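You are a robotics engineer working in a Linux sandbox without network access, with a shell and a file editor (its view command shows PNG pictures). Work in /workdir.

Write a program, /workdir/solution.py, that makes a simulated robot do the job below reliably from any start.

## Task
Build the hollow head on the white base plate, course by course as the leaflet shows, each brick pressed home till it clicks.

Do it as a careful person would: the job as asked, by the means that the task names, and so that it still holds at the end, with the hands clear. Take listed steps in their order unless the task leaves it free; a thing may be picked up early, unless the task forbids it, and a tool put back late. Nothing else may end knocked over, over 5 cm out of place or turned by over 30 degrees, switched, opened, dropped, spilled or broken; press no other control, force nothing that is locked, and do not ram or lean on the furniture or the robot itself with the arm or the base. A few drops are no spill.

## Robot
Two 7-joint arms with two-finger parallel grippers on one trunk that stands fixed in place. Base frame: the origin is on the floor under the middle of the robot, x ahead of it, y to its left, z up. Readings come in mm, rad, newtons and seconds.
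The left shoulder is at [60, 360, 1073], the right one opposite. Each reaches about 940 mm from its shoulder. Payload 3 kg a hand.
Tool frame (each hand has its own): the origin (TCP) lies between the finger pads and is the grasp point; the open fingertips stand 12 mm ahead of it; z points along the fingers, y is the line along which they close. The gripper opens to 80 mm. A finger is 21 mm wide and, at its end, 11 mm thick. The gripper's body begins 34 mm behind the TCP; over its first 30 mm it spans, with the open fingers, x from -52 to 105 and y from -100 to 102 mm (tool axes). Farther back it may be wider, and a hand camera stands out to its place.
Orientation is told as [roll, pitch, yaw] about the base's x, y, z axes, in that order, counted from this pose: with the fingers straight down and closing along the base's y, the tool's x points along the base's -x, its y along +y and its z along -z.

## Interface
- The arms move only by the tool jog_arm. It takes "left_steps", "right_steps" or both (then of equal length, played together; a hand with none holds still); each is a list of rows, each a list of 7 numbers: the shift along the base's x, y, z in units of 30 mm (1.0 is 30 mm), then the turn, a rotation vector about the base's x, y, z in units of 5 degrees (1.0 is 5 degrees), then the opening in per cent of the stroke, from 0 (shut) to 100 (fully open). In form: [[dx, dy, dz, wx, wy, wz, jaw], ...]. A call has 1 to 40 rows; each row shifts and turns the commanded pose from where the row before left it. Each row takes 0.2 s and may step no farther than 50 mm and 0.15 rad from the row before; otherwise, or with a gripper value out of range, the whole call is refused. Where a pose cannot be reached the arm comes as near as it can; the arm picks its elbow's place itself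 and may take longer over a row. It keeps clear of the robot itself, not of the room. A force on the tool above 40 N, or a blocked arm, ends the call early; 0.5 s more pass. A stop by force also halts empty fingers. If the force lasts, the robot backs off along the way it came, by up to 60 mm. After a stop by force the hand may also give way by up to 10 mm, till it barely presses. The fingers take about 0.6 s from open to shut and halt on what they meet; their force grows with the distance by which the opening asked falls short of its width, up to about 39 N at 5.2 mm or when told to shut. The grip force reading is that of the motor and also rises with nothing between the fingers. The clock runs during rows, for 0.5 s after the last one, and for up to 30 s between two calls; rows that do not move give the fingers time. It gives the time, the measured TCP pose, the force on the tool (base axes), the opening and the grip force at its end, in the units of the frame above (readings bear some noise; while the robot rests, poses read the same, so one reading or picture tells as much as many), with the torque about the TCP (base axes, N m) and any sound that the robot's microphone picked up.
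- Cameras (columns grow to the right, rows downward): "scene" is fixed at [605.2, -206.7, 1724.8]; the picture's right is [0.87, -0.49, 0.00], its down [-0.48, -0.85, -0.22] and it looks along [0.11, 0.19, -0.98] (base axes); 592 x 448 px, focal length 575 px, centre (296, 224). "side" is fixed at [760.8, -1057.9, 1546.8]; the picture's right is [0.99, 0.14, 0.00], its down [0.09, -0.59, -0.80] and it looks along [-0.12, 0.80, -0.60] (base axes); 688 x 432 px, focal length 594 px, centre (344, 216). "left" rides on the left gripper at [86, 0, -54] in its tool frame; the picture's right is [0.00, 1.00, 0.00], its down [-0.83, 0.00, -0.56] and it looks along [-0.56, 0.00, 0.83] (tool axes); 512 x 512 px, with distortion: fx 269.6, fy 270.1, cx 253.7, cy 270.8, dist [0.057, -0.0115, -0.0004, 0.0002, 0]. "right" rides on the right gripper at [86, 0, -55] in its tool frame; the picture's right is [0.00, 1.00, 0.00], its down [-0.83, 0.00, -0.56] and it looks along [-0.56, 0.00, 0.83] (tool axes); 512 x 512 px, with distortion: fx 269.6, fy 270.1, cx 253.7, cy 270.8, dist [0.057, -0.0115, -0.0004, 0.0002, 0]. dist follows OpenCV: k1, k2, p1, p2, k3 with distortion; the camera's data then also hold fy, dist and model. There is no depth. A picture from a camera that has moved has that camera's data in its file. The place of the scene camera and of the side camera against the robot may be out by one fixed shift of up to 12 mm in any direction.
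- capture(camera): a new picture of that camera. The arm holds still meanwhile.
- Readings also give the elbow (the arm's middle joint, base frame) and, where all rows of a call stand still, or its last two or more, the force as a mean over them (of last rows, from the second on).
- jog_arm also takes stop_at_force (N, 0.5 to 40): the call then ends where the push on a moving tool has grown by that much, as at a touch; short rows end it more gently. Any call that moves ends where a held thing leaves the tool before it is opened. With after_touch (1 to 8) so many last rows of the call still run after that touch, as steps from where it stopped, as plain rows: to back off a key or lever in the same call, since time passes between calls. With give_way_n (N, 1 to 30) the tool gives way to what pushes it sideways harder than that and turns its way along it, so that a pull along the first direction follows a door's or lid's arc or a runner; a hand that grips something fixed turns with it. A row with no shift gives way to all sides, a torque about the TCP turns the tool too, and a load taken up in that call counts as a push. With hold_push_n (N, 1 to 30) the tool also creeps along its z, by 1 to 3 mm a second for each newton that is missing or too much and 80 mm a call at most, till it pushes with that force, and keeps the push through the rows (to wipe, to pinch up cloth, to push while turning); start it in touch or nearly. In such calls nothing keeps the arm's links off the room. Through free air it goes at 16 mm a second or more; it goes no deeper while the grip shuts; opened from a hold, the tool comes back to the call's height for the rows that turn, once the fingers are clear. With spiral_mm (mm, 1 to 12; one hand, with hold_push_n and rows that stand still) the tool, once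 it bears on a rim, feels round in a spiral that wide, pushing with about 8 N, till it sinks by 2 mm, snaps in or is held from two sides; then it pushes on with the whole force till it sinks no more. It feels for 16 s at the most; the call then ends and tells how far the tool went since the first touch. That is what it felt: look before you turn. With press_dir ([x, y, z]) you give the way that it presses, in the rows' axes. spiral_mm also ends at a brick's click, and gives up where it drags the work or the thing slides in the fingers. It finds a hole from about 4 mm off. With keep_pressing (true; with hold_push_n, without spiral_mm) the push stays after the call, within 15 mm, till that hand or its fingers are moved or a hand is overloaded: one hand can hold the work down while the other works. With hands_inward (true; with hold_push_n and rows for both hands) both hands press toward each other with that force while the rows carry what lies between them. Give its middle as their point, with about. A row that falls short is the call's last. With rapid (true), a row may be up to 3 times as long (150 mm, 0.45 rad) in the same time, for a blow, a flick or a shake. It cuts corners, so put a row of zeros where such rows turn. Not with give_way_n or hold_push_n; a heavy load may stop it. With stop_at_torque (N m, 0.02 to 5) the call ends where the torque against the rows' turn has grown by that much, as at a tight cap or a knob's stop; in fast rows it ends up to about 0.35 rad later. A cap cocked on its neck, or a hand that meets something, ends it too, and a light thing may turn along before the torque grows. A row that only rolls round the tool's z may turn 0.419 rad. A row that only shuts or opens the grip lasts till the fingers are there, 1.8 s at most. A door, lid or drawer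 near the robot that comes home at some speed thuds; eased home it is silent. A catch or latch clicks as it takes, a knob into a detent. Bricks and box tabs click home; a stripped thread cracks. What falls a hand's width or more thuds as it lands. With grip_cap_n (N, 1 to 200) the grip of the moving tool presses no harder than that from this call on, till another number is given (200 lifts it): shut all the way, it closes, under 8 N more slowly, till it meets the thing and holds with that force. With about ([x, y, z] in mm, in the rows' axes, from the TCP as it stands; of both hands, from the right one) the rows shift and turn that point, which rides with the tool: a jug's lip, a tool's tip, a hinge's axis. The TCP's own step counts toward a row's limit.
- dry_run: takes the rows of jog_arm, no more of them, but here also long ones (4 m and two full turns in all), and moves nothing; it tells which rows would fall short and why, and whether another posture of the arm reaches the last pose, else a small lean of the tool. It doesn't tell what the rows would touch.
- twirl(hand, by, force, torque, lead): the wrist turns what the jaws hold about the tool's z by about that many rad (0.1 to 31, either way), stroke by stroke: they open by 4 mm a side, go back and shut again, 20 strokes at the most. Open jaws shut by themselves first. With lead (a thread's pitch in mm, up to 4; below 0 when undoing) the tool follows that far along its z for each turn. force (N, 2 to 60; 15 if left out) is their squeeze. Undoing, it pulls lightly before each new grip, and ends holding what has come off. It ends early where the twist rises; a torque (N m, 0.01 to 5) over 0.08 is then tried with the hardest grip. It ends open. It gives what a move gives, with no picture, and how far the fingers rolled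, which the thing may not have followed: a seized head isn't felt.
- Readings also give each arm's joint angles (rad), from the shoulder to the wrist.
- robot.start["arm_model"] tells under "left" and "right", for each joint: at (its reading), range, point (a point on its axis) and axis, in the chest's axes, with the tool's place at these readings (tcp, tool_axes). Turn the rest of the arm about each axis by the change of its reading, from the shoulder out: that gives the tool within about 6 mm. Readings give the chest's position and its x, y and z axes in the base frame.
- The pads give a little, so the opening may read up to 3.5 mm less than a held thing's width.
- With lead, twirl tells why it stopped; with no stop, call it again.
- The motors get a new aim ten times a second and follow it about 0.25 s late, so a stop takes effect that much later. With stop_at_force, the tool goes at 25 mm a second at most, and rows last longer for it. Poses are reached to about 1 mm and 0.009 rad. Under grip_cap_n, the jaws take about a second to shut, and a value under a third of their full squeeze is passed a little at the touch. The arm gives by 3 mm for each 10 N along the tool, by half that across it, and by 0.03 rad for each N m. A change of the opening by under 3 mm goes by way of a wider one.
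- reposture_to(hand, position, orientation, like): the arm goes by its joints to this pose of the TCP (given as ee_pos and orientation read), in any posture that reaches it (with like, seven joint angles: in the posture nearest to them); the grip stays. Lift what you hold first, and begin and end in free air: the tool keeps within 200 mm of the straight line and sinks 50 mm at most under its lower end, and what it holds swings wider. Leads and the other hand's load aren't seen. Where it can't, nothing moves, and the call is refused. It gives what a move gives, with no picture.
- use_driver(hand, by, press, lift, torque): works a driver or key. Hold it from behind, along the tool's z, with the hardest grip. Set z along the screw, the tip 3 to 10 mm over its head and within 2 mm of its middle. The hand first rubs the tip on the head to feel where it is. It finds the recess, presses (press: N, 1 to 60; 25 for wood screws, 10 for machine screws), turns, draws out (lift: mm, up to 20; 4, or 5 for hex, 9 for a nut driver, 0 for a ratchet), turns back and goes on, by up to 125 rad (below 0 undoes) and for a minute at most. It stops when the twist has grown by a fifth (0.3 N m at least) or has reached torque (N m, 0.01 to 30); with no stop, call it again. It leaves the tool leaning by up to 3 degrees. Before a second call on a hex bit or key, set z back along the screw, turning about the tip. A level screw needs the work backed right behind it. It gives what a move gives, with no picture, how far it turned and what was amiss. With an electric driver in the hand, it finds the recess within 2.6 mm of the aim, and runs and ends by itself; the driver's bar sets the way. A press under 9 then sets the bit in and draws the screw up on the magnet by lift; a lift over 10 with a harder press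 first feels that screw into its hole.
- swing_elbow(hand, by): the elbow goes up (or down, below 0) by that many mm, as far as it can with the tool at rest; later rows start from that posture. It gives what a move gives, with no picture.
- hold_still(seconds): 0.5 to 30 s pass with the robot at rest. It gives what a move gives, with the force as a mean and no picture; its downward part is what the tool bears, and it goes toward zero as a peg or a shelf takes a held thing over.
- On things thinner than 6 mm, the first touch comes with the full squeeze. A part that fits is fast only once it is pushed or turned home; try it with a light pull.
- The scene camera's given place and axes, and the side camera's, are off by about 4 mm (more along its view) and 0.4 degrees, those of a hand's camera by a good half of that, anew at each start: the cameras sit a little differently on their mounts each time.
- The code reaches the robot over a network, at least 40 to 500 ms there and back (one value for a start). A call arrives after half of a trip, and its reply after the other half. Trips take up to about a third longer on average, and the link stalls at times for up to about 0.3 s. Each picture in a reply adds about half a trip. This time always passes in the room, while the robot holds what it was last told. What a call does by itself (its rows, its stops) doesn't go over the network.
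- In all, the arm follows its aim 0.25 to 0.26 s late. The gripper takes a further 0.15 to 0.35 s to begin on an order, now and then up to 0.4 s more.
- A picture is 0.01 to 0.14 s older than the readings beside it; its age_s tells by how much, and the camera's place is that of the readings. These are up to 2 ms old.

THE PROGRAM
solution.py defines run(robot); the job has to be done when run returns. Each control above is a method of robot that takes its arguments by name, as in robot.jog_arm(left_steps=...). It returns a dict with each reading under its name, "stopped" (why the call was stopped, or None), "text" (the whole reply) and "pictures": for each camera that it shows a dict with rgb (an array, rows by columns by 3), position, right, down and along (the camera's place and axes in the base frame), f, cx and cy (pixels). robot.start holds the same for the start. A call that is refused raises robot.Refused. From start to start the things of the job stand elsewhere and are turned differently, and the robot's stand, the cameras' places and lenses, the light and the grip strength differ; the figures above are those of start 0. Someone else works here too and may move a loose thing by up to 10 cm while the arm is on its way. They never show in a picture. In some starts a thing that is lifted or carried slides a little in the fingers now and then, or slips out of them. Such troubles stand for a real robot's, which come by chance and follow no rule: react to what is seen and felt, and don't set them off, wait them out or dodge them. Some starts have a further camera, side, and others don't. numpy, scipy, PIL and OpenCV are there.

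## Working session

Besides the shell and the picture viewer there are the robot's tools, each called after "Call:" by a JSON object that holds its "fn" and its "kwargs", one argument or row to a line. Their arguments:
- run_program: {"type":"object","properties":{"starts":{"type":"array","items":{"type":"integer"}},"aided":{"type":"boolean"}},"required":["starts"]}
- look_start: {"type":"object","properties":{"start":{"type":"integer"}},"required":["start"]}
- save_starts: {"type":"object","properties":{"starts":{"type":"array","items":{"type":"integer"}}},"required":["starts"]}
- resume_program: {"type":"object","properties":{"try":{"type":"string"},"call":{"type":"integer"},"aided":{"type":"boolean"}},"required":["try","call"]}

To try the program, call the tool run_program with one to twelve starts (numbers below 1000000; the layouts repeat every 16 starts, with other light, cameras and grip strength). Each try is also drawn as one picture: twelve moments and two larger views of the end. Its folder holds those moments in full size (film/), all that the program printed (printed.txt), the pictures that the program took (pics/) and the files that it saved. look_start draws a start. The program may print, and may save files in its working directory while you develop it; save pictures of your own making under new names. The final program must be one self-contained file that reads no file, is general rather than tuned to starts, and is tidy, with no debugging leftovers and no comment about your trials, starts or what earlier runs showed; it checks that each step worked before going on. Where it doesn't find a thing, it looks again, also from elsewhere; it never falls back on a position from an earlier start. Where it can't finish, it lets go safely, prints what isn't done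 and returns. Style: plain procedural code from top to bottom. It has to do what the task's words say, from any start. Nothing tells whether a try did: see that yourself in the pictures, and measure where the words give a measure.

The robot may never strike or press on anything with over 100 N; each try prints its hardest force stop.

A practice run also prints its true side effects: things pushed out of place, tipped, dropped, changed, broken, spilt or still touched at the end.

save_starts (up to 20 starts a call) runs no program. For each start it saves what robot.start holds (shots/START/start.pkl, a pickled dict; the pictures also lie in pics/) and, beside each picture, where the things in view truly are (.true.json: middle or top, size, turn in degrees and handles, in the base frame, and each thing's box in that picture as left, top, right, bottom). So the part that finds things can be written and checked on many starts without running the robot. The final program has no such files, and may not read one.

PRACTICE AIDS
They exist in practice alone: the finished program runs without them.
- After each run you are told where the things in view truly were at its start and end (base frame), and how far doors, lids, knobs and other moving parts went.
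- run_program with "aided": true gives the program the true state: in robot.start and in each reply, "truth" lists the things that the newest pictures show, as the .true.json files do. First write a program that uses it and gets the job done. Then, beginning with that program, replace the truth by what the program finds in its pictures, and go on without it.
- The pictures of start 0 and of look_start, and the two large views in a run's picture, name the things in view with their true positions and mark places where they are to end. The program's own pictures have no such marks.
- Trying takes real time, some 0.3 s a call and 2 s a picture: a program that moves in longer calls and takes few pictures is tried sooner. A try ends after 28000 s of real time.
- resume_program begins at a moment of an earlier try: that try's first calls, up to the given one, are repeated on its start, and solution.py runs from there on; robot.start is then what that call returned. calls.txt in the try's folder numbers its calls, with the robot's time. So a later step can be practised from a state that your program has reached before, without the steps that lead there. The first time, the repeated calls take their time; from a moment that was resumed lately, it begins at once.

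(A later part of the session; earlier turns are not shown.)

```bash
cd /workdir/dev; sed -n 260,500p p5_build.py; cat p9_dev.py
```

```text
    """The held brick's shift and turn from its seat, as a new picture shows them, or None."""
    plate = refit_plate(job, look(job, job.hand))
    if plate is None or not holds(job, job.hand):
        return None
    off = step_between(plate @ seat_of(part), tool(job, job.hand) @ job.load.pose)
    print("    off", off[:3] @ tool(job, job.hand)[:3, :3], off[3:] * 1e3, force(job, job.hand), job.plate[:2, 3])  #DBG
    return off


def touch_beside(job, part, away, height):
    """Rests the held brick on studs beside its seat, which shows how high it lies in the fingers.

    Gives its offset from the seat, or None where it comes to rest at another height.
    """
    hand = job.hand
    goal = pose(away + (0, 0, height)) @ job.plate @ seat_of(part) @ inv(job.load.pose)
    if not travel(job, hand, raised(goal, job.table + CRUISE - goal[2, 3])) or not feel_to(job, hand, raised(goal, 2.5)):
        return None
    settle(job, hand, raised(goal, 2), 0.9)
    for count in range(7):
        jog(job, hand, [np.array([0, 0, -0.5 if count else -1.5, 0, 0, 0])] * 2, 3)
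        if force(job, hand)[2] > 1.2:
            break
    off = seat_offset(job, part)
    if off is None or off[2] > height + 1.3:
        return None
    if norm(off[:2]) < (1 if height == STUD else 2):
        return off
    if off[2] < height - 1.3 or force(job, hand)[2] < 0.8:
        return None
    ray = job.mount[:3, 3] - put(job.load.pose, (-brick_half(part.length)[0], 0, 0))
    cure = np.array([ray[0] / ray[2], 0, 1]) * (height - off[2])
    job.load.pose = pose(cure) @ job.load.pose
    off[:3] += tool(job, hand)[:3, :3] @ cure
    return off


def seek(job, part, off, height, sinks):
    """Lifts the held brick and lands it again round its seat, till it sinks under a height; gives its offset or None.

    The arm moves in steps coarser than the play of the studs, so this takes a few landings.
    A brick that keeps its place on the plate through three of them has caught on the studs too.
    """
    hand, aim, trail = job.hand, None, []
    for along, across in SEEK:
        push = np.array([0, 0, GIVE * max(force(job, hand)[2], 0)])
        new_aim = tool(job, hand)[:3, :3] @ (along, across, 0) + (0, 0, height - 1.5)
        shift = new_aim - (off[:3] - push if aim is None else 0.4 * aim + 0.6 * (off[:3] - push))
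        hop, aim = 1.6 + push[2], new_aim
        up, over = np.array([0, 0, 1, 0, 0, 0]), np.r_[shift[:2], 0, -0.6 * off[3:]]
        if not jog(job, hand, [hop * up, 0 * up, over, 0 * up] + [(shift[2] - hop) / 2 * up] * 2, 3):
            return None
        off = seat_offset(job, part)
        if off is None or off[2] < height - sinks:
            return off
        trail.append(off[:2])
        if height == STUD and len(trail) > 2 and np.ptp(trail[-3:], axis=0).max() < 0.1 and norm(off[:2]) < 0.8:
            print("    caught")  #DBG
            return off
    return None


def over_seat(job, part, height):
    """The builder's pose at a height over a part's seat, turned as it is now."""
    return level(*(job.plate @ seat_of(part))[:3, 3] + (0, 0, height), yaw_of(tool(job, job.hand)))


def press_on_top(job, part):
    """Presses a brick that lies loose on its place with the shut fingertips; tells whether it clicked."""
    hand, top = job.hand, COURSE + STUD + FINGERTIP
    follow(job, hand, way_between(job, hand, tool(job, hand), over_seat(job, part, top + 8), 10), 1)
    set_jaws(job, hand, 0)
    refit_plate(job, look(job, hand))
    job.goal = over_seat(job, part, top)  #DBG
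    settle(job, hand, over_seat(job, part, top + 2.5), 0.7)
    return press(job, hand, 36)


def straddle(job, part, height):
    """Opens the fingers over a seat and lowers them on both sides of it."""
    hand = job.hand
    feel_to(job, hand, raised(tool(job, hand), 6))
    set_jaws(job, hand, 26)
    refit_plate(job, look(job, hand))
    feel_to(job, hand, over_seat(job, part, height))


def set_between(job, part):
    """Feeds a brick, held by its top, into the gap between two others, lines it up with them and presses it home."""
    hand = job.hand
    off = touch_beside(job, part, 3.5 * job.plate[:3, 0], COURSE + STUD)
    off = None if off is None else seek(job, part, off, COURSE, 0.7)
    if off is None:
        return False
    feel_to(job, hand, raised(tool(job, hand), 4.5 - off[2]))
    seat_offset(job, part)  #DBG
    job.load = None
    set_jaws(job, hand, 26)
    for _ in range(3):
        straddle(job, part, HIGH_GRIP - 1)
        set_jaws(job, hand, 14.5)
        set_jaws(job, hand, 24)
        if press_on_top(job, part):
            return True
    raise Trouble("the brick between the eyes did not click")


def set_on_studs(job, part, away):
    """Sets the held brick on its studs and presses it home; tells whether it clicked.

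    Where it slides in the fingers first, the fingertips press it from above. If that fails too, it is gripped again.
    It is pressed even where it was not seen to sink, since it might else lift the plate on its studs.
    """
    hand = job.hand
    off = touch_beside(job, part, 2.6 * job.plate[:3, :2] @ np.sign(away), STUD)
    if off is None:
        return False
    off = seek(job, part, off, STUD, 0.2)
    job.goal = job.plate @ seat_of(part) @ inv(job.load.pose)  #DBG
    place = tool(job, hand)
    clicked = holds(job, hand) and press(job, hand, 36)
    if off is None and not clicked:
        return False
    set_jaws(job, hand, 22)
    if clicked or press_on_top(job, part):
        job.bias -= 0 if off is None else 0.4 * off[:3] @ place[:3, :2]
        print("  clicked; bias", job.bias)  #DBG
        job.load = None
        return True
    print("  regrip")  #DBG
    feel_to(job, hand, raised(tool(job, hand), 6))
    set_jaws(job, hand, 22)
    feel_to(job, hand, place)
    set_jaws(job, hand, 0)
    return False


def find_plate_again(job):
    """Finds the plate from well above, once it has been moved."""
    for height in (190, 310):
        if search_from(job, height, [job.plate[2, 3]]) is not None:
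            return
    raise Trouble("the base plate is gone")


def better_shift(job):
    """The shift of the plate that best brings all seats into the builder's reach: short and past the loose bricks."""
    points = np.vstack([put(brick.pose, brick_points(brick.length)) for brick in job.loose] + [np.zeros(3)])

    def worth(shift):
        plate = pose(shift) @ job.plate
        room = box_gaps(points, plate, PLATE_HALF, COURSE).min()
        spare = seat_leeway(job, job.hand, plate)
        return min(spare, 25) + 3 * min(spare - 5, 0) + 0.5 * min(room, 15) - 0.2 * norm(shift) - 20 * (norm(shift) > 45)

    steps = np.arange(-110, 111, 11)
    return max((shift for shift in grid(steps, steps, [0]) if on_table(job, job.plate[:3, 3] + shift)), key=worth)


def make_room(job):
    """Where the builder cannot get at all seats, shut fingertips press on the model and drag the plate a little way."""
    shift = np.zeros(3) if seat_leeway(job, job.hand, job.plate) > 0 else better_shift(job)
    if not shift.any():
        return
    top = job.plate @ seat_of(job.built[-1]) @ pose((0, 0, COURSE)) if job.built else job.plate
    for hand, turn in itertools.product(by_preference(job), (0, 0.6, -0.6, 1.2, -1.2)):
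        start = level(*top[:3, 3] + (0, 0, STUD + FINGERTIP), bearing(job, hand, top) + turn)
        if min(leeway(job, hand, pose(by) @ start) for by in ((0, 0, 0), (0, 0, 50), shift)) > -20:
            print("  make room", shift, hand, turn)  #DBG
            job.opening[hand] = 0
            if reach_with(job, hand, raised(start, 30)) and feel_to(job, hand, raised(start, 2)):
                jog(job, hand, [np.zeros(6)] * 8 + [np.r_[shift, 0, 0, 0] / 20] * 20, hold_push_n=6)
                print("  dragged", force(job, hand), step_between(start, tool(job, hand)), job.reading["text"][:200])  #DBG
                job.aim[hand] = tool(job, hand)
                job.plate = pose((*step_between(start, job.aim[hand])[:2], 0)) @ job.plate
            lift(job, hand)
            job.opening[hand] = 30
            find_plate_again(job)
            return


def build(job, part):
    """Takes a brick for a part of the plan and sets it, with new tries where that fails."""
    hand, sides = job.hand, neighbour_sides(job, part)
    away = sum(sides) if sides else np.array([part.x, part.y])
    for _ in range(6):
        make_room(job)
        turn = max((0, np.pi), key=lambda turn: -abs(wrapped(yaw_of(job.plate @ seat_of(part)) + turn - bearing(job, hand, job.plate)))
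                   + min(leeway(job, hand, job.plate @ seat_of(part) @ level(0, 0, LOW_GRIP, turn)), 0))
        take(job, part, part.grip * np.cos(turn), LOW_GRIP if away.any() else HIGH_GRIP)
        held = job.load.pose
        job.load.pose = pose((held[0, 3], job.bias[1], held[2, 3]), (0, turn_of(held @ level(0, 0, 0, -yaw_of(held)))[1], 0))
        seat = SimpleNamespace(**{**vars(part), "way": part.way + np.degrees(turn)})
        for attempt in range(2):
            if not sight(job, seat, attempt):
                break
            done = set_on_studs(job, seat, away) if away.any() else set_between(job, seat)
            lift(job, hand)
            if done:
                job.built.append(part)
                return
        put_down(job)
    raise Trouble(f"a {part.colour} 2 x {part.length} brick would not click")


def run(robot):
    chest = pose(robot.start["chest position"])
    chest[:3, :3] = np.transpose(robot.start["chest axes"])
    job = SimpleNamespace(
        robot=robot, reading=robot.start, clicks=0, opening=dict.fromkeys(HANDS, STROKE),
        shoulder={hand: put(chest, robot.start["arm_model"][hand]["point"][1]) for hand in HANDS},
        hand=None, mount=None, lens=None, shifts={}, plate=None, table=0.0, leaflet=None, ground=[],
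        loose=[], missing=[], strays=[], barred=[], built=[], load=None, bias=np.zeros(2))
    job.aim = {hand: tool(job, hand) for hand in HANDS}
    DEV(job)  #DBG
    try:
        survey(job) if not job.built and job.mount is None else None
        for part in PLAN[len(job.built):]:
            MARK(job, part)  #DBG
            build(job, part)
    except (Trouble, robot.Refused) as trouble:
        print(f"Stopped: {trouble}.")
    try:
        if job.load:
            put_down(job)
        for hand in HANDS:
            park(job, hand)
    except (Trouble, robot.Refused) as trouble:
        print(f"While clearing away: {trouble}.")
    MARK(job, None)  #DBG
    for part in PLAN[len(job.built):]:
        print(f"Not done: step {part.step}, {part.colour} 2 x {part.length} brick.")
    print(f"{len(job.built)} of {len(PLAN)} bricks are pressed home.")


import pickle, builtins, time, re, random as _random
np.set_printoptions(linewidth=220, suppress=True, precision=2)
_lines = []
_out = open("dbg.txt", "w")


def print(*a):
    builtins.print(*a, file=_out, flush=True)
    if str(a[0]).startswith(("Stopped", "While", "==S")) or "pressed home" in str(a[0]):
        builtins.print(*a)


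class Counter:
    def __init__(self, robot):
        self._r, self.n = robot, 0

    def __getattr__(self, name):
        f = getattr(self._r, name)
        if name in ("start", "Refused"):
            return f

        def call(*a, **k):
            self.n += 1
            if self.n - _last[0] > 420:
                _last[0] = self.n
                raise Trouble("dev: too many calls for one part")
            if name == "jog_arm" and _armed and _job[0].load and holds(_job[0], _job[0].load.hand):
                key = _job[0].load.hand + "_steps"
                rows = k.get(key, [])
                if _armed[0] < len(rows):
                    at = _armed.pop()
                    k[key] = rows[:at] + [row[:6] + [50] for row in (rows + [[0] * 7] * 3)[at:at + 3]]
                    f(**k)
                    r = dict(f(**{key: [[0] * 6 + [50]] * 2}))
                    r = dict(f(**{key: [[0] * 7] * 4}))
                    r["stopped"] = "dev drop"
                    return r
                _armed[0] -= len(rows)
            r = f(*a, **k)
            if name == "capture" and "truth" in r:
                _truth[0] = r["truth"]
                _truths[self.n] = r["truth"]
            if name == "capture":
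                _shots.append((self.n, k["camera"], {a: b for a, b in _job[0].reading.items() if a != "pictures"}, _job[0].mount, _job[0].lens))
                print("  picture", self.n, k["camera"])
            return r
        return call


_shots, _job, _last = [], [], [0]


LEFT, _armed, _truth, _truths, _dropped = [], [], [[]], {}, set()
_sight = sight


def sight(job, part, attempt):
    _armed.clear()
    drop = DROP and len(job.built) not in _dropped and len(job.built) >= DROP[1] and _random.random() < DROP[0]
    _dropped.add(len(job.built))
    early = drop and _random.random() < DROP[4]
    if early:
        _armed.append(_random.randint(6, 14))
    ok = _sight(job, part, attempt)
    if drop and not early and ok:
        _armed.append(_random.randint(DROP[2], DROP[3]))
    return ok


def STRAY(job, stray, views):
    ns = [s[0] for s in _shots[-len(views):]]
    T = {(t["name"], tuple(t["centre"])): t for n in ns for t in _truths.get(n, [])}
    T = [t for t in T.values() if "brick" in t["name"] and stray.colour in t["name"] and norm(t["centre"][:2] - stray.pose[:2, 3]) < stray.doubt + 30
         and all(norm(t["centre"] - put(job.plate @ seat_of(p), (0, 0, 5.6))) > 2.5 for p in job.built)]
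    print("  stray", job.robot.n, stray.colour, stray.length, stray.pose[:2, 3], "views", len(ns), "truth", [(t["centre"], t["size"][0], t["yaw"], t["tilt"]) for t in T])
    pickle.dump(({k: v for k, v in vars(job).items() if k not in ("robot", "reading")}, stray, ns, T), open(f"stray{job.robot.n}.pkl", "wb"))
    pickle.dump(_shots, open("shots.pkl", "wb"))


def DEV(job):
    _job.append(job)
    job.robot = Counter(job.robot)
    if RESUME:
        for k, v in pickle.loads(bytes.fromhex(RESUME)).items():
            setattr(job, k, v)
        job.aim = {hand: tool(job, hand) for hand in HANDS}


def MARK(job, part):
    if part is None:
        print("left", len(LEFT), np.percentile(norm(np.array(LEFT)[:, :3], axis=1), [50, 90, 99]), np.mean(LEFT, 0)[:3])
        return pickle.dump(_shots, open("shots.pkl", "wb"))
    _last[0] = job.robot.n
    print("== part", len(job.built), part.colour, part.length, "call", job.robot.n, "t", job.reading["t"], "loose", len(job.loose), time.strftime("%H:%M:%S"))
    pickle.dump({k: v for k, v in vars(job).items() if k not in ("robot", "reading")}, open(f"state{len(job.built)}.pkl", "wb"))
    pickle.dump(_shots, open("shots.pkl", "wb"))
    if len(job.built) >= LIMIT:
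        raise Trouble("limit")
```

```bash
cd /workdir/dev; cat p2_vision.py
```

```text
# ---------------------------------------------------------------- pictures

def make_view(picture):
    """A picture with its camera's pose, its lens and the maps that the searches share."""
    camera = pose(picture["position"])
    camera[:3, :3] = Rotation.from_matrix(np.c_[picture["right"], picture["down"], picture["along"]]).as_matrix()
    lens = np.r_[picture["f"], picture.get("fy", picture["f"]), picture["cx"], picture["cy"],
                 picture.get("dist", np.zeros(5))]
    rgb = np.asarray(picture["rgb"], np.float32)
    soft = np.log(cv2.GaussianBlur(rgb, (0, 0), 0.6) + 8)
    warmth = soft[..., 0] - soft[..., 2]
    counts, edges = np.histogram(warmth[soft[..., 0] > 4.2], bins=65, range=(0, 1.3))
    wood = edges[np.argmax(gaussian_filter1d(counts * (edges[:-1] - 0.2).clip(0), 4))]
    return SimpleNamespace(camera=camera, lens=lens, doubt=5.0, fingers=[],
                           rgb=rgb, warmth=warmth, light=soft[..., 0], wood=wood)


def lens_map(lens, points):
    """Pixels of points given in the camera's axes."""
    fx, fy, cx, cy, k1, k2, p1, p2, k3 = lens
    depth = np.maximum(points[..., 2], 5.0)
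    x, y = points[..., 0] / depth, points[..., 1] / depth
    r2 = np.minimum(x * x + y * y, 2.5)
    gain = 1 + r2 * (k1 + r2 * (k2 + r2 * k3)) + 2 * (p2 * x + p1 * y)
    return np.stack([cx + fx * (x * gain + p2 * r2), cy + fy * (y * gain + p1 * r2)], -1)


def project(view, points):
    return lens_map(view.lens, put(inv(view.camera), points))


def on_level(view, pixels, z):
    """Where the rays through pixels meet the level plane at height z."""
    fx, fy, cx, cy = view.lens[:4]
    matrix = np.array([[fx, 0, cx], [0, fy, cy], [0, 0, 1]])
    flat = cv2.undistortPoints(np.asarray(pixels, float).reshape(-1, 1, 2), matrix, view.lens[4:])[:, 0]
    rays = np.c_[flat, np.ones(len(flat))] @ view.camera[:3, :3].T
    return view.camera[:3, 3] + rays * ((z - view.camera[2, 3]) / np.minimum(rays[:, 2:], -1e-3))


def grain_at(view, place):
    """The size of a pixel at a place."""
    return norm(place[:3, 3] - view.camera[:3, 3]) / view.lens[0]


def sample(image, pixels, method=cv2.INTER_LINEAR):
    """The image's values at pixels, 0 outside it."""
    pixels = np.asarray(pixels, np.float32)
    values = cv2.remap(image, pixels.reshape(-1, pixels.shape[-2], 2), None, method)
    return values.reshape(pixels.shape[:-1] + image.shape[2:])


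def open_part(view, solids=(), margin=0):
    """1 for the pixels that neither these solids nor the camera's own fingers hide, else 0."""
    mask = np.ones(view.warmth.shape, np.uint8)
    for corners in list(solids) + view.fingers:
        ahead = corners[put(inv(view.camera), corners)[:, 2] > 5]
        if len(ahead):
            cv2.fillConvexPoly(mask, cv2.convexHull((project(view, ahead) * 16).round().astype(np.int32)), 0, shift=4)
    return cv2.erode(mask, np.ones((2 * margin + 1, 2 * margin + 1)), borderValue=0).astype(np.float32)


def whiteness(view):
    """About 1 on white things, 0 on wood and on dark things."""
    wood = abs(view.warmth - view.wood) < 0.15
    bright = view.light > np.median(view.light[wood]) - 0.7 if wood.any() else True
    return (((view.wood - view.warmth - 0.1) / 0.2).clip(0, 1) * bright).astype(np.float32)


def bare_share(view, points, solids=()):
    """The share of some points at which a picture shows bare wood, those behind these solids left out."""
    wood = abs(view.warmth - view.wood) < 0.2
    bare = wood & (view.light > np.median(view.light[wood]) - 0.85) if wood.any() else wood
    pixels = project(view, points)
    weights = sample(open_part(view, solids, 6), pixels)
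    return (sample(bare.astype(np.float32), pixels) * weights).sum() / max(weights.sum(), len(points) / 2)


def search_plate(view, heights, solids=()):
    """Rough pose of the plate, as a white rectangle on a ground that is not white, or None."""
    white, seen = whiteness(view), open_part(view, solids)
    cell = 3.0
    xs, ys, near = np.arange(100, 1000, cell), np.arange(-800, 800, cell), np.arange(-32, 33) * cell
    stamps = []
    for yaw in np.radians(np.arange(0, 180, 4)):
        local = put(level(0, 0, 0, -yaw), grid(near, near, [0]))[:, :2]
        beyond = (abs(local) - PLATE_HALF).max(1).reshape(len(near), -1)
        inner, outer = (beyond < -1) & (beyond > -12), (beyond > 1) & (beyond < 12)
        stamps.append((yaw, (inner / inner.sum() - outer / outer.sum()).astype(np.float32)))
    best, found = 0.55, None
    for z in heights:
        pixels = project(view, grid(xs, ys, [z])).reshape(len(xs), len(ys), 2)
        top = (sample(white, pixels) - 0.5) * sample(seen, pixels)
        for yaw, stamp in stamps:
            _, score, _, (j, i) = cv2.minMaxLoc(cv2.matchTemplate(top, stamp, cv2.TM_CCORR))
            if score > best:
                best, found = score, level(xs[i + 32], ys[j + 32], z, yaw)
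    return found


def printed_part(white):
    """About 1 where a white ground is dotted with figures, 0 where it is plain or merely lined."""
    figures = cv2.morphologyEx(white, cv2.MORPH_BLACKHAT, np.ones((21, 21)))
    figures = cv2.morphologyEx(figures, cv2.MORPH_OPEN, np.ones((3, 3)))
    return (cv2.blur(figures, (41, 41)) / 0.05).clip(0, 1)


def search_leaflet(views, plate):
    """Pose of the middle of the leaflet's foot (x along it, y into the leaflet), or None.

    It is sought as a printed white sheet with wood round it, which faces the plate and the robot.
    """
    slope = np.array([0, np.cos(LEAFLET_LEAN), np.sin(LEAFLET_LEAN)])
    across, up = np.linspace(-0.47, 0.47, 12) * LEAFLET_WIDE, np.linspace(0.08, 0.9, 6) * LEAFLET_HIGH

    def rim(margin):
        sides = [(side * (LEAFLET_WIDE / 2 + margin), high) for side in (-1, 1) for high in up]
        return [(wide, -margin) for wide in across] + sides

    def stands(trials, sheet):
        points = np.array([(wide, 0, -1) + high * slope for wide, high in sheet])
        cos, sin = np.cos(trials[:, :1]), np.sin(trials[:, :1])
        x, y = points[:, 0] + trials[:, 1:2], points[:, 1] + trials[:, 2:3]
        return np.stack([cos * x - sin * y, sin * x + cos * y, points[:, 2] + 0 * x], -1) + plate[:3, 3]

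    maps = [(view, cv2.morphologyEx(whiteness(view), cv2.MORPH_CLOSE, np.ones((5, 5))), printed_part(whiteness(view)),
             (abs(view.warmth - view.wood) < 0.25).astype(np.float32)) for view in views]
    outward = np.arctan2(-plate[0, 3], plate[1, 3])
    trials = grid(outward + np.radians(np.arange(-100, 101, 5)), np.arange(-400, 401, 30), np.arange(40, 460, 15))
    for margin, step in ((16, 1.0), (10, 0.4), (6, 0.2), (5, 0.1)):
        score = np.zeros(len(trials))
        for view, white, printed, wood in maps:
            inner, outer, face = (project(view, stands(trials, sheet))
                                  for sheet in (rim(-margin), rim(margin), grid(across[1::3], up[:3] + 20)))
            score += (sample(white, inner) * sample(wood, outer)).mean(1) * (0.2 + sample(printed, face).mean(1))
        best = trials[np.argsort(-score)[:6]]
        nearby = np.linspace(-1, 1, 7) * step
        trials = (best[:, None] + grid(nearby * 0.07, nearby * 30, nearby * 15)).reshape(-1, 3)
    print("   leaflet score", score.max())  #DBG
    if score.max() < 0.2:
        return None
    return level(*stands(best[:1], [(0, 0)])[0, 0, :2], plate[2, 3] - PLATE_THICK, best[0, 0])


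def fit_outline(view, outline, rim, corners, middle):
    """Slides and turns a convex thing on its level till it fills an outline that lacks a rim of so many pixels.

    Its size may be out as far as the camera's distance is in doubt. Gives its pose and the misfit in pixels.
    """
    angles = np.arange(32) * np.pi / 16
    ways = np.c_[np.cos(angles), np.sin(angles)]
    reach = (outline @ ways.T).max(0) + rim
    yaws = np.radians(np.arange(0, 180, 6))
    scales = 1 + np.unique([-view.doubt, 0, view.doubt]) / norm(middle - view.camera[:3, 3])
    for spread in (6, 3, 0):
        shapes = np.array([put(level(*middle, yaw), corners * scale) for yaw in yaws for scale in scales])
        gaps = reach - (project(view, shapes) @ ways.T).max(1)
        here, *beside = project(view, middle + np.array([(0, 0, 0), (1, 0, 0), (0, 1, 0)]))
        effects = np.c_[ways @ (beside - here).T, np.ones(len(ways))]
        cures = np.linalg.lstsq(effects, gaps.T, rcond=None)[0].T
        cures[:, 2] = cures[:, 2].clip(-0.7, 0.7)
        misfits = np.sqrt(((gaps - cures @ effects.T) ** 2).mean(1))
        best = misfits.argmin()
        middle, yaw = middle + (*cures[best, :2], 0), yaws[best // len(scales)]
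        yaws = yaw + np.radians(np.linspace(-spread, spread, 9))
    return level(*middle, yaw), misfits[best]


def blobs_of(mask, size):
    """The solid patches of a mask, with gaps and lines under this size left out."""
    disc = cv2.getStructuringElement(cv2.MORPH_ELLIPSE if size > 3 else cv2.MORPH_RECT, (size, size))
    mask = binary_fill_holes(cv2.morphologyEx(mask.astype(np.uint8), cv2.MORPH_CLOSE, disc))
    mask = cv2.morphologyEx(mask.astype(np.uint8), cv2.MORPH_OPEN, np.ones((min(size, 5), min(size, 5))))
    count, labels, stats, _ = cv2.connectedComponentsWithStats(mask)
    return [labels == label for label in range(1, count) if 11 < stats[label, cv2.CC_STAT_AREA] < 30000]


def ring_of(blob):
    """A band of pixels round a patch, a little way off it."""
    inner, outer = (cv2.dilate(blob.astype(np.uint8), np.ones((wide, wide))) for wide in (5, 11))
    return outer > inner


def sharp_edges(view):
    soft = np.log(cv2.GaussianBlur(view.rgb, (0, 0), 0.8) + 20)
    slopes = [(125 * cv2.Sobel(soft, -1, *way)).astype(np.int16) for way in ((1, 0), (0, 1))]
    return cv2.Canny(*slopes, 60, 120, L2gradient=True) > 0


def search_bricks(view, table, solids, tolerance=1.2):
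    """The bricks that lie on bare wood in a picture, their outlines matched to so many pixels.

    From close by, their sharp edges show them best, since glare and mirrored wood spoil their colours.
    """
    seen, inside = open_part(view, solids) > 0, open_part(view, solids, 1) > 0
    wood = ((abs(view.warmth - view.wood) < 0.2) & (view.light > 3.9) & seen).astype(np.float32)
    weight = cv2.GaussianBlur(wood, (0, 0), 12) + 1e-4
    warmer = view.warmth - (cv2.GaussianBlur(view.warmth * wood, (0, 0), 12) + 1e-4 * view.wood) / weight
    lighter = view.light - (cv2.GaussianBlur(view.light * wood, (0, 0), 12) + 1e-4 * 5) / weight
    bare = (abs(view.warmth - view.wood) < 0.14) & (view.light > np.average(view.light, weights=wood + 1e-9) - 0.9)
    black = (warmer < -0.25) | ((lighter < -0.85) & (warmer < 0.25))
    yellow = (warmer > 0.27) & (lighter > -1.1)
    edged = sharp_edges(view) | (cv2.erode((yellow | (warmer < -0.25)).astype(np.uint8), np.ones((3, 3))) > 0)
    fits = []
    for mask, size, rim, coarsest in ((edged, 7, 0, CLOSE_GRAIN), (edged, 3, 0, CLOSE_GRAIN),
                                      (black, 3, 1.5, FAR_GRAIN), (yellow, 3, 0.4, FAR_GRAIN)):
        for blob in blobs_of(mask & seen, size):
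            outline = cv2.convexHull(cv2.findNonZero(blob.astype(np.uint8)))[:, 0].astype(np.float32)
            middle, sides, _ = cv2.minAreaRect(on_level(view, outline, table + COURSE / 2)[:, :2].astype(np.float32))
            grain = grain_at(view, pose((*middle, table)))
            if (min(sides) + 2 * rim * grain < 9 or max(sides) > 90 or grain > coarsest or not inside[blob].all()
                    or bare[ring_of(blob)].mean() < 0.5 or blob.sum() < 0.75 * cv2.contourArea(outline)):
                continue
            colour = "yellow" if yellow[blob].mean() > 0.4 * black[blob].mean() else "black"
            for length in {part.length for part in PLAN if part.colour == colour}:
                place, misfit = fit_outline(view, outline, rim, brick_corners(length), np.r_[middle, table])
                if misfit < tolerance:
                    fits.append(SimpleNamespace(colour=colour, length=length, pose=place, grain=grain, misfit=misfit))
    bricks = []
    for fit in sorted(fits, key=lambda fit: (-fit.length * (fit.grain < CLOSE_GRAIN), fit.misfit)):
        if all(apart(fit.pose, brick.pose) > 14 for brick in bricks):
            bricks.append(fit)
    return bricks


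def stray_signs(view, colour, plate, alike, unlike):
    """+1 for patches of a brick's colour that no known thing explains, -1 for bare wood and bare plate, else 0.

    Patches count only amid wood and plate, and dark ones count little in the shade round the model.
    """
    wood = abs(view.warmth - view.wood) < 0.15
    lighter, warmer = view.light - np.median(view.light[wood]), view.warmth - view.wood
    own = (warmer > 0.27) & (lighter > -1.1) if colour == "yellow" else (lighter < -0.85) & (warmer < 0.25)
    on_plate = open_part(view, [plate_solid(plate)]) == 0
    shaded = open_part(view, [put(plate, box((-42, -42, 0), (42, 42, 0.1)))]) == 0
    unknown = open_part(view, alike + unlike, 1)
    signs = -unknown * ((wood | (on_plate & (lighter > -0.55))) & ~own)
    for patch in blobs_of(own & (open_part(view, alike, 2) > 0), 2):
        ring = ring_of(patch) & (unknown > 0)
        if (wood | on_plate)[ring].sum() > 0.6 * ring.sum() and patch[4:-4, 4:-4].sum() == patch.sum():
            signs[patch] = np.where(shaded[patch] & (colour == "black"), SHADE, 1)
    return signs


SHADE = 0.2  #DBG
def sum_within(image, pixels):
    """The sum of an image over the convex hull of some pixels."""
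    hull = cv2.convexHull(pixels.round().clip(0, min(image.shape) - 1).astype(np.int32))
    x, y, wide, high = cv2.boundingRect(hull)
    return (cv2.fillConvexPoly(np.zeros((high, wide), np.float32), hull - (x, y), 1) * image[y:y + high, x:x + wide]).sum()


def fit_stray(views, signs, stray, heights_at):
    """Pose of a brick that may lie anyhow, or None: it rests on what is under it and its outlines best cover the signs.

    Many guesses are improved side by side, and the worse ones dropped by and by.
    """
    random = np.random.default_rng(0)
    corners, points = (shape(stray.length) - (0, 0, COURSE / 2) for shape in (brick_corners, brick_points))
    points = np.vstack([corners, points[points[:, 2] < COURSE / 2]])
    trials = random.uniform(-1, 1, (60, 200, 5)) * (stray.doubt, stray.doubt, 1.5, 1.2, np.pi)
    trials[:, :100, :2] *= 0.4
    trials[:, np.arange(200) % 4 > 0, 2:4] = 0
    trials[..., 2] += np.pi / 2 * np.array([0, 0, 0, 1, 2])[np.arange(200) % 5]
    for spread, kept in zip(np.geomspace(5, 0.25, 18), np.geomspace(80, 6, 18).astype(int)):
        flat = trials.reshape(-1, 5)
        turns = Rotation.from_euler("xyz", flat[:, 2:]).as_matrix().transpose(0, 2, 1)
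        middles = np.c_[flat[:, :2] + stray.pose[:2, 3], np.zeros(len(flat))]
        lying = points @ turns + middles[:, None]
        middles[:, 2] = (heights_at(lying) - lying[..., 2]).max(1)
        covers = np.mean([[sum_within(sign, pixels) for pixels in project(view, corners @ turns + middles[:, None])]
                          * (norm(middles - view.camera[:3, 3], axis=1) / view.lens[0]) ** 2
                          for view, sign in zip(views, signs)], 0)
        scores = (covers + 8 * abs(turns[:, 2, 2]) + UP * turns[:, 2, 2]).reshape(trials.shape[:2])
        order = (scores.argmax(0) * scores.shape[1] + np.arange(scores.shape[1]))[np.argsort(-scores.max(0))[:kept]]
        moves = random.normal(0, spread, (14, kept, 5)) * (1, 1, 0.06, 0.04, 0.06)
        moves[0], moves[1:7, :, 2:4] = 0, 0
        trials = flat[order] + moves
    best = order[0]
    print("  stray fit", middles[best], np.degrees(wrapped(flat[best, 2:])), "cover", covers[best].round(1))  #DBG
    place = pose(middles[best], Rotation.from_euler("xyz", flat[best, 2:]).as_rotvec()) @ pose((0, 0, -COURSE / 2))
    return place if covers[best] > 25 else None


UP = 4  #DBG
def find_edges(view, seen, marks, ridges, reach):
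    """Looks across each mark for a step down in the blue, or for a dark line where ridges says so.

    A mark is a point, a point beside it along the edge and one on the edge's dark side. Gives the pixels
    found, the directions across the edges, and which marks are in sight and which were found.
    """
    middle, along, outside = np.moveaxis(project(view, marks), 1, 0)
    along = (along - middle) / norm(along - middle, axis=1, keepdims=True)
    across = np.c_[along[:, 1], -along[:, 0]]
    across *= np.sign((across * (outside - middle)).sum(1, keepdims=True))
    steps = np.arange(-reach - 3, reach + 3.01, 0.25)
    lines = middle[:, None] + across[:, None] * steps[:, None]
    values = sum(sample(view.rgb, lines + side * along[:, None], cv2.INTER_CUBIC)[..., 2] for side in (-1, 0, 1)) / 3
    strength = np.where(ridges[:, None], 16 * gaussian_filter1d(values, 4, order=2),
                        -4 * gaussian_filter1d(values, 3, order=1)) / (values.mean(1, keepdims=True) + 10)
    peak = strength[:, 12:-12].argmax(1) + 12
    before, top, after = (strength[np.arange(len(peak)), peak + shift] for shift in (-1, 0, 1))
    offset = steps[peak] + 0.125 * (before - after) / np.minimum(before - 2 * top + after, -1e-9)
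    pixels = middle + across * offset[:, None]
    in_sight = np.minimum(sample(seen, middle), sample(seen, pixels)) > 0.99
    return pixels, across, in_sight, in_sight & (top > np.maximum(before, after)) & (top > 0.02)


def plate_marks(eye):
    """Marks on the plate's four sides (kinds 0 to 3) and on the shaded flanks of its studs (kind 4)."""
    marks, kinds = [], []
    for kind, (axis, side) in enumerate(itertools.product((0, 1), (-1, 1))):
        along, out = np.eye(3)[axis], side * np.eye(3)[1 - axis]
        for length in np.arange(2 - PLATE_HALF[axis], PLATE_HALF[axis] - 1, 2):
            point = length * along + PLATE_HALF[1 - axis] * out
            marks.append((point, point + 0.1 * along, point + 0.1 * out))
            kinds.append(kind)
    for stud in grid(np.arange(-6.5, 7) * PITCH, np.arange(-5.5, 6) * PITCH, [STUD / 2]):
        for angle in np.arctan2(eye[1] - stud[1], eye[0] - stud[0]) + np.radians((-50, 0, 50)):
            out = np.array([np.cos(angle), np.sin(angle), 0])
            point = stud + STUD_RADIUS * out
            marks.append((point, point + 0.1 * np.array([-out[1], out[0], 0]), point + 0.1 * out))
            kinds.append(4)
    return np.array(marks), np.array(kinds)


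def fit_plate(view, start, slack, built=(), solids=(), widest=14):
    """Exact pose of the plate and the edges that gave it, or None.

    slack tells how far each freedom is in doubt, widest how many pixels off the edges are sought at first.
    """
    change = np.zeros(6)
    for reach in (widest, 6, 2.5, 1.5):
        place = start @ twist(change)
        marks, kinds = plate_marks(put(inv(place), view.camera[:3, 3]))
        seen = open_part(view, built_solids(built, place) + list(solids), 5)
        pixels, across, in_sight, found = find_edges(view, seen, put(place, marks), kinds == 4, reach)
        found &= (kinds < 4) | (reach < 2)
        if found.sum() < 30:
            return None

        def misfit(trial):
            gaps = ((project(view, put(start @ twist(trial), marks[:, 0])) - pixels) * across).sum(1)
            return np.r_[gaps[found], 0.3 * trial / slack]

        change = least_squares(misfit, change, loss="cauchy", f_scale=max(0.25, reach / 6), x_scale=slack).x
    good = found.copy()
    good[found] = abs(misfit(change)[:-6]) < 0.8
    shares = [good[kinds == kind].sum() / max(in_sight[kinds == kind].sum(), 12) for kind in range(5)]
    print("   plate", change[:3], change[3:] * 1e3, np.array(shares), good.sum(), misfit(change)[:-6][good[found]].std().round(2))  #DBG
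    if sorted(shares[:4])[1] < 0.4 or shares[4] < 0.3:
        return None
    return SimpleNamespace(pose=start @ twist(change), points=marks[good, 0], pixels=pixels[good],
                           across=across[good], studs=kinds[good] == 4)


def near_end(view, place, length):
    """How far along itself a held brick lies from a pose, by the lower edge of its near end, or NaN."""
    shifts = np.arange(3.5, -3.5, -0.04)
    points = grid(shifts - brick_half(length)[0], np.linspace(-5, 5, 21), [0]).reshape(len(shifts), -1, 3)
    colours = np.median(sample(view.rgb, project(view, put(place, points)), cv2.INTER_CUBIC), axis=1)
    light = (colours.clip(0) / colours.max()) ** GAMMA
    slope = norm(gaussian_filter1d(light, 8, axis=0, order=1, mode="nearest"), axis=1) / 0.04
    peaks = find_peaks(slope, height=max(0.5 * slope.max(), 0.15))[0]
    return shifts[peaks[0]] if len(peaks) else np.nan
```

```bash
cd /workdir/dev; cat w7.py; cat w6.py; cat lib.py | head -60; cat ed.py; cat ev.sh; cat lg.sh; ls /workdir /workdir/runs 2>/dev/null | tail -30
```

```text
exec(open('/workdir/dev/lib.py').read())
import builtins
def print(*a,**k): pass
rows=[];cache={}
try: cache=pickle.load(open('/tmp/fits.pkl','rb'))
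except Exception: pass
for arg in sys.argv[1:]:
    rn,_,n=arg.partition(':');run=rundir(rn)
    st,s,ns,T=pickle.load(open(f'{run}/stray{n}.pkl','rb'));job=SimpleNamespace(**st)
    views=[shot(run,k)[0] for k in ns];look_round=lambda job,spot:views;STRAY=lambda *a:0
    P=cache.get(arg)
    if P is None: P=cache[arg]=locate(job,s)
    c=put(P,(0,0,COURSE/2));P=level(c[0],c[1],c[2]-COURSE/2,np.arctan2(P[1,0],P[0,0]))
    G=grid(np.arange(-28,28,.25),np.arange(-12,12,.25),[COURSE+STUD]).reshape(224,96,3)
    ims=[np.log(sample(v.rgb,project(v,put(P,G)),cv2.INTER_CUBIC).mean(-1).clip(0)+8) for v in views]
    def show(i):
        m=np.median(i[60:164,24:72]);return (128+(i-m)*160).clip(0,255).astype('u1')
    rows.append(np.hstack([show(i) for i in ims]+[show(np.mean(ims,0))]));cv2.putText(rows[-1],arg,(2,14),0,.5,0,1)
pickle.dump(cache,open('/tmp/fits.pkl','wb'))
cv2.imwrite('/workdir/view/a.png',np.vstack(rows))
exec(open('/workdir/dev/lib.py').read())
import builtins,time
# w6.py RUN[_START][:call] ... : refit strays offline, one line each
for a in sys.argv:
    if '=' in a: exec(a)
out=[]
def print(*a,**k): out.append(a)
for arg in [a for a in sys.argv[1:] if a[0].isdigit()]:
  rn,_,only=arg.partition(':')
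  for run in ([rundir(rn)] if '_' in rn else sorted(glob.glob(f'/workdir/runs/{int(rn):03d}_*'))):
    for f in sorted(glob.glob(f'{run}/stray{only or "*"}.pkl'),key=lambda f:int(re.findall(r'(\d+).pkl',f)[0]))[:8]:
        st,s,ns,T=pickle.load(open(f,'rb'));job=SimpleNamespace(**st)
        views=[shot(run,n)[0] for n in ns];look_round=lambda job,spot:views;STRAY=lambda *a:0
        tag=f"{run.split('/')[-1].replace('_start','_').lstrip('0')}:{ns[-1]}"
        T=[t for t in T if abs(t['size'][0]-8*s.length)<1 and t['centre'][2]>700 and all(norm(t['centre'][:2]-b.pose[:2,3])>10 for b in job.loose)]
        t0=time.time();P=locate(job,s);o=out[-1]
        T.sort(key=lambda t:norm(t['centre']-o[1]))
        tr=f"true {T[0]['centre']} yaw {T[0]['yaw']} tilt {T[0]['tilt']} ERR {norm(T[0]['centre']-o[1]):.1f} dyaw {np.degrees(wrapped(np.radians(T[0]['yaw']-o[2][2]),np.pi/2 if s.length==2 else np.pi)):.0f}" if T else 'none'
        builtins.print(f"{tag} {s.colour[0]}{s.length} n{len(job.built)} fit {o[1].round()} {o[2].round()} cover {o[4]} | {tr} {time.time()-t0:.0f}s".replace('. ',' ').replace('.]',']').replace('  ',' '),flush=True)
import pickle,sys,json,glob,re
for _p in ('p1_head','p2_vision','p3_motion','p4_find','p5_build'): exec(open(f'/workdir/dev/{_p}.py').read())
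np.set_printoptions(linewidth=200,suppress=True,precision=2)
def rundir(n):
    a,_,b=str(n).partition('_');return glob.glob(f'/workdir/runs/{int(a):03d}_start{b or "*"}')[0]
def files(run):
    F=sorted([f for f in glob.glob(f'{run}/pics/*.png') if not f.split('/')[-1].startswith('000')],key=lambda f:int(f.split('/')[-1].split('_')[0]))
    N=[int(m) for m in re.findall(r'picture (\d+)',open(f'{run}/dbg.txt').read())]
    return dict(zip(N[::-1],F[::-1])) if len(F)>len(N) else dict(zip(N,F))
def picture(f):
    p=json.load(open(f[:-4]+'.json'));p['rgb']=cv2.imread(f)[...,::-1];return p
def shot(run,n):
    for k,c,r,m,l in pickle.load(open(f'{run}/shots.pkl','rb')):
        if k==n:
            v=make_view(picture(files(run)[n]));H=None
            if c in HANDS:
                H=tool(SimpleNamespace(reading=r),c);v.fingers=[put(H,s) for s in finger_solids(r[c+'_opening'])]
                if m is not None and c==pickle.load(open(f'{run}/state0.pkl','rb'))['hand']: v.camera,v.lens=H@m,l
            return v,H,r
def sub(f,a,b,n=1):
    s=open(f).read(); assert s.count(a)>=1,(f,a); assert n!=1 or s.count(a)==1,(f,a,s.count(a)); open(f,'w').write(s.replace(a,b))
def between(f,a,b,new):
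    s=open(f).read(); i=s.index(a); j=s.index(b,i); open(f,'w').write(s[:i]+new+s[j:])
#!/bin/bash
# ev.sh RUN : incidents per try
for r in /workdir/runs/$(printf %03d ${1%%_*})_start$( [[ $1 == *_* ]] && echo ${1##*_} || echo '*'); do echo "$(basename $r): $(grep -E "^== part|^   ! st|^   ! re|lost|missed|not there|no way|no grip|sweep|put down|make room|Stopped|While|regrip|unfold|caught|pressed home|thud" $r/dbg.txt | sed -E 's/== part ([0-9]+).*/[\1]/; s/.*limit at 40.*click/F40c/; s/.*limit at 40.*/F40/; s/.*! stopped.*as was asked.*/touch/; s/ *put down.*/put/; s/ *short.*/short/; s/ *not there/gone/; s/.*the held thing left.*/SLIP/; s/ *unfold.*/U/; s/.*! reach.*meet the other.*/Rother/; s/.*! reach.*body.*/Rbody/; s/.*! reach.*/R/; s/ *lost it.*/lost/; s/ *caught/caught/' | tr '\n' ' ' | sed -E 's/(\[[0-9]+\] )+(\[[0-9]+\] )/\2/g' | cut -c1-500)"; done
#!/bin/bash
# lg.sh RUN_START from to : the gist of the log between two parts
awk "/== part $2 /,/== part $3 /" /workdir/runs/$(printf %03d ${1%%_*})_start${1##*_}/dbg.txt | grep -vE "^   plate|settled|picture|^    (press|off|eased)|elbow|chest|stops so|detour|   short|now \[|via \[" | sed -E 's/; the commanded.*//; s/\(the readings.*//; s/ +/ /g; s/stopped in row ([0-9]+) \((left|right) hand\): the/row \1/' | cut -c1-${4:-190}
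027_start113
027_start114
028_start104
028_start105
028_start107
028_start109
028_start110
028_start111
028_start112
028_start115
028_start120
028_start123
028_start125
028_start141
029_start109
029_start110
029_start125
029_start126
029_start136
029_start139
029_start141
029_start157
030_start100
030_start101
030_start102
030_start103
030_start106
030_start108
030_start113
030_start114
```

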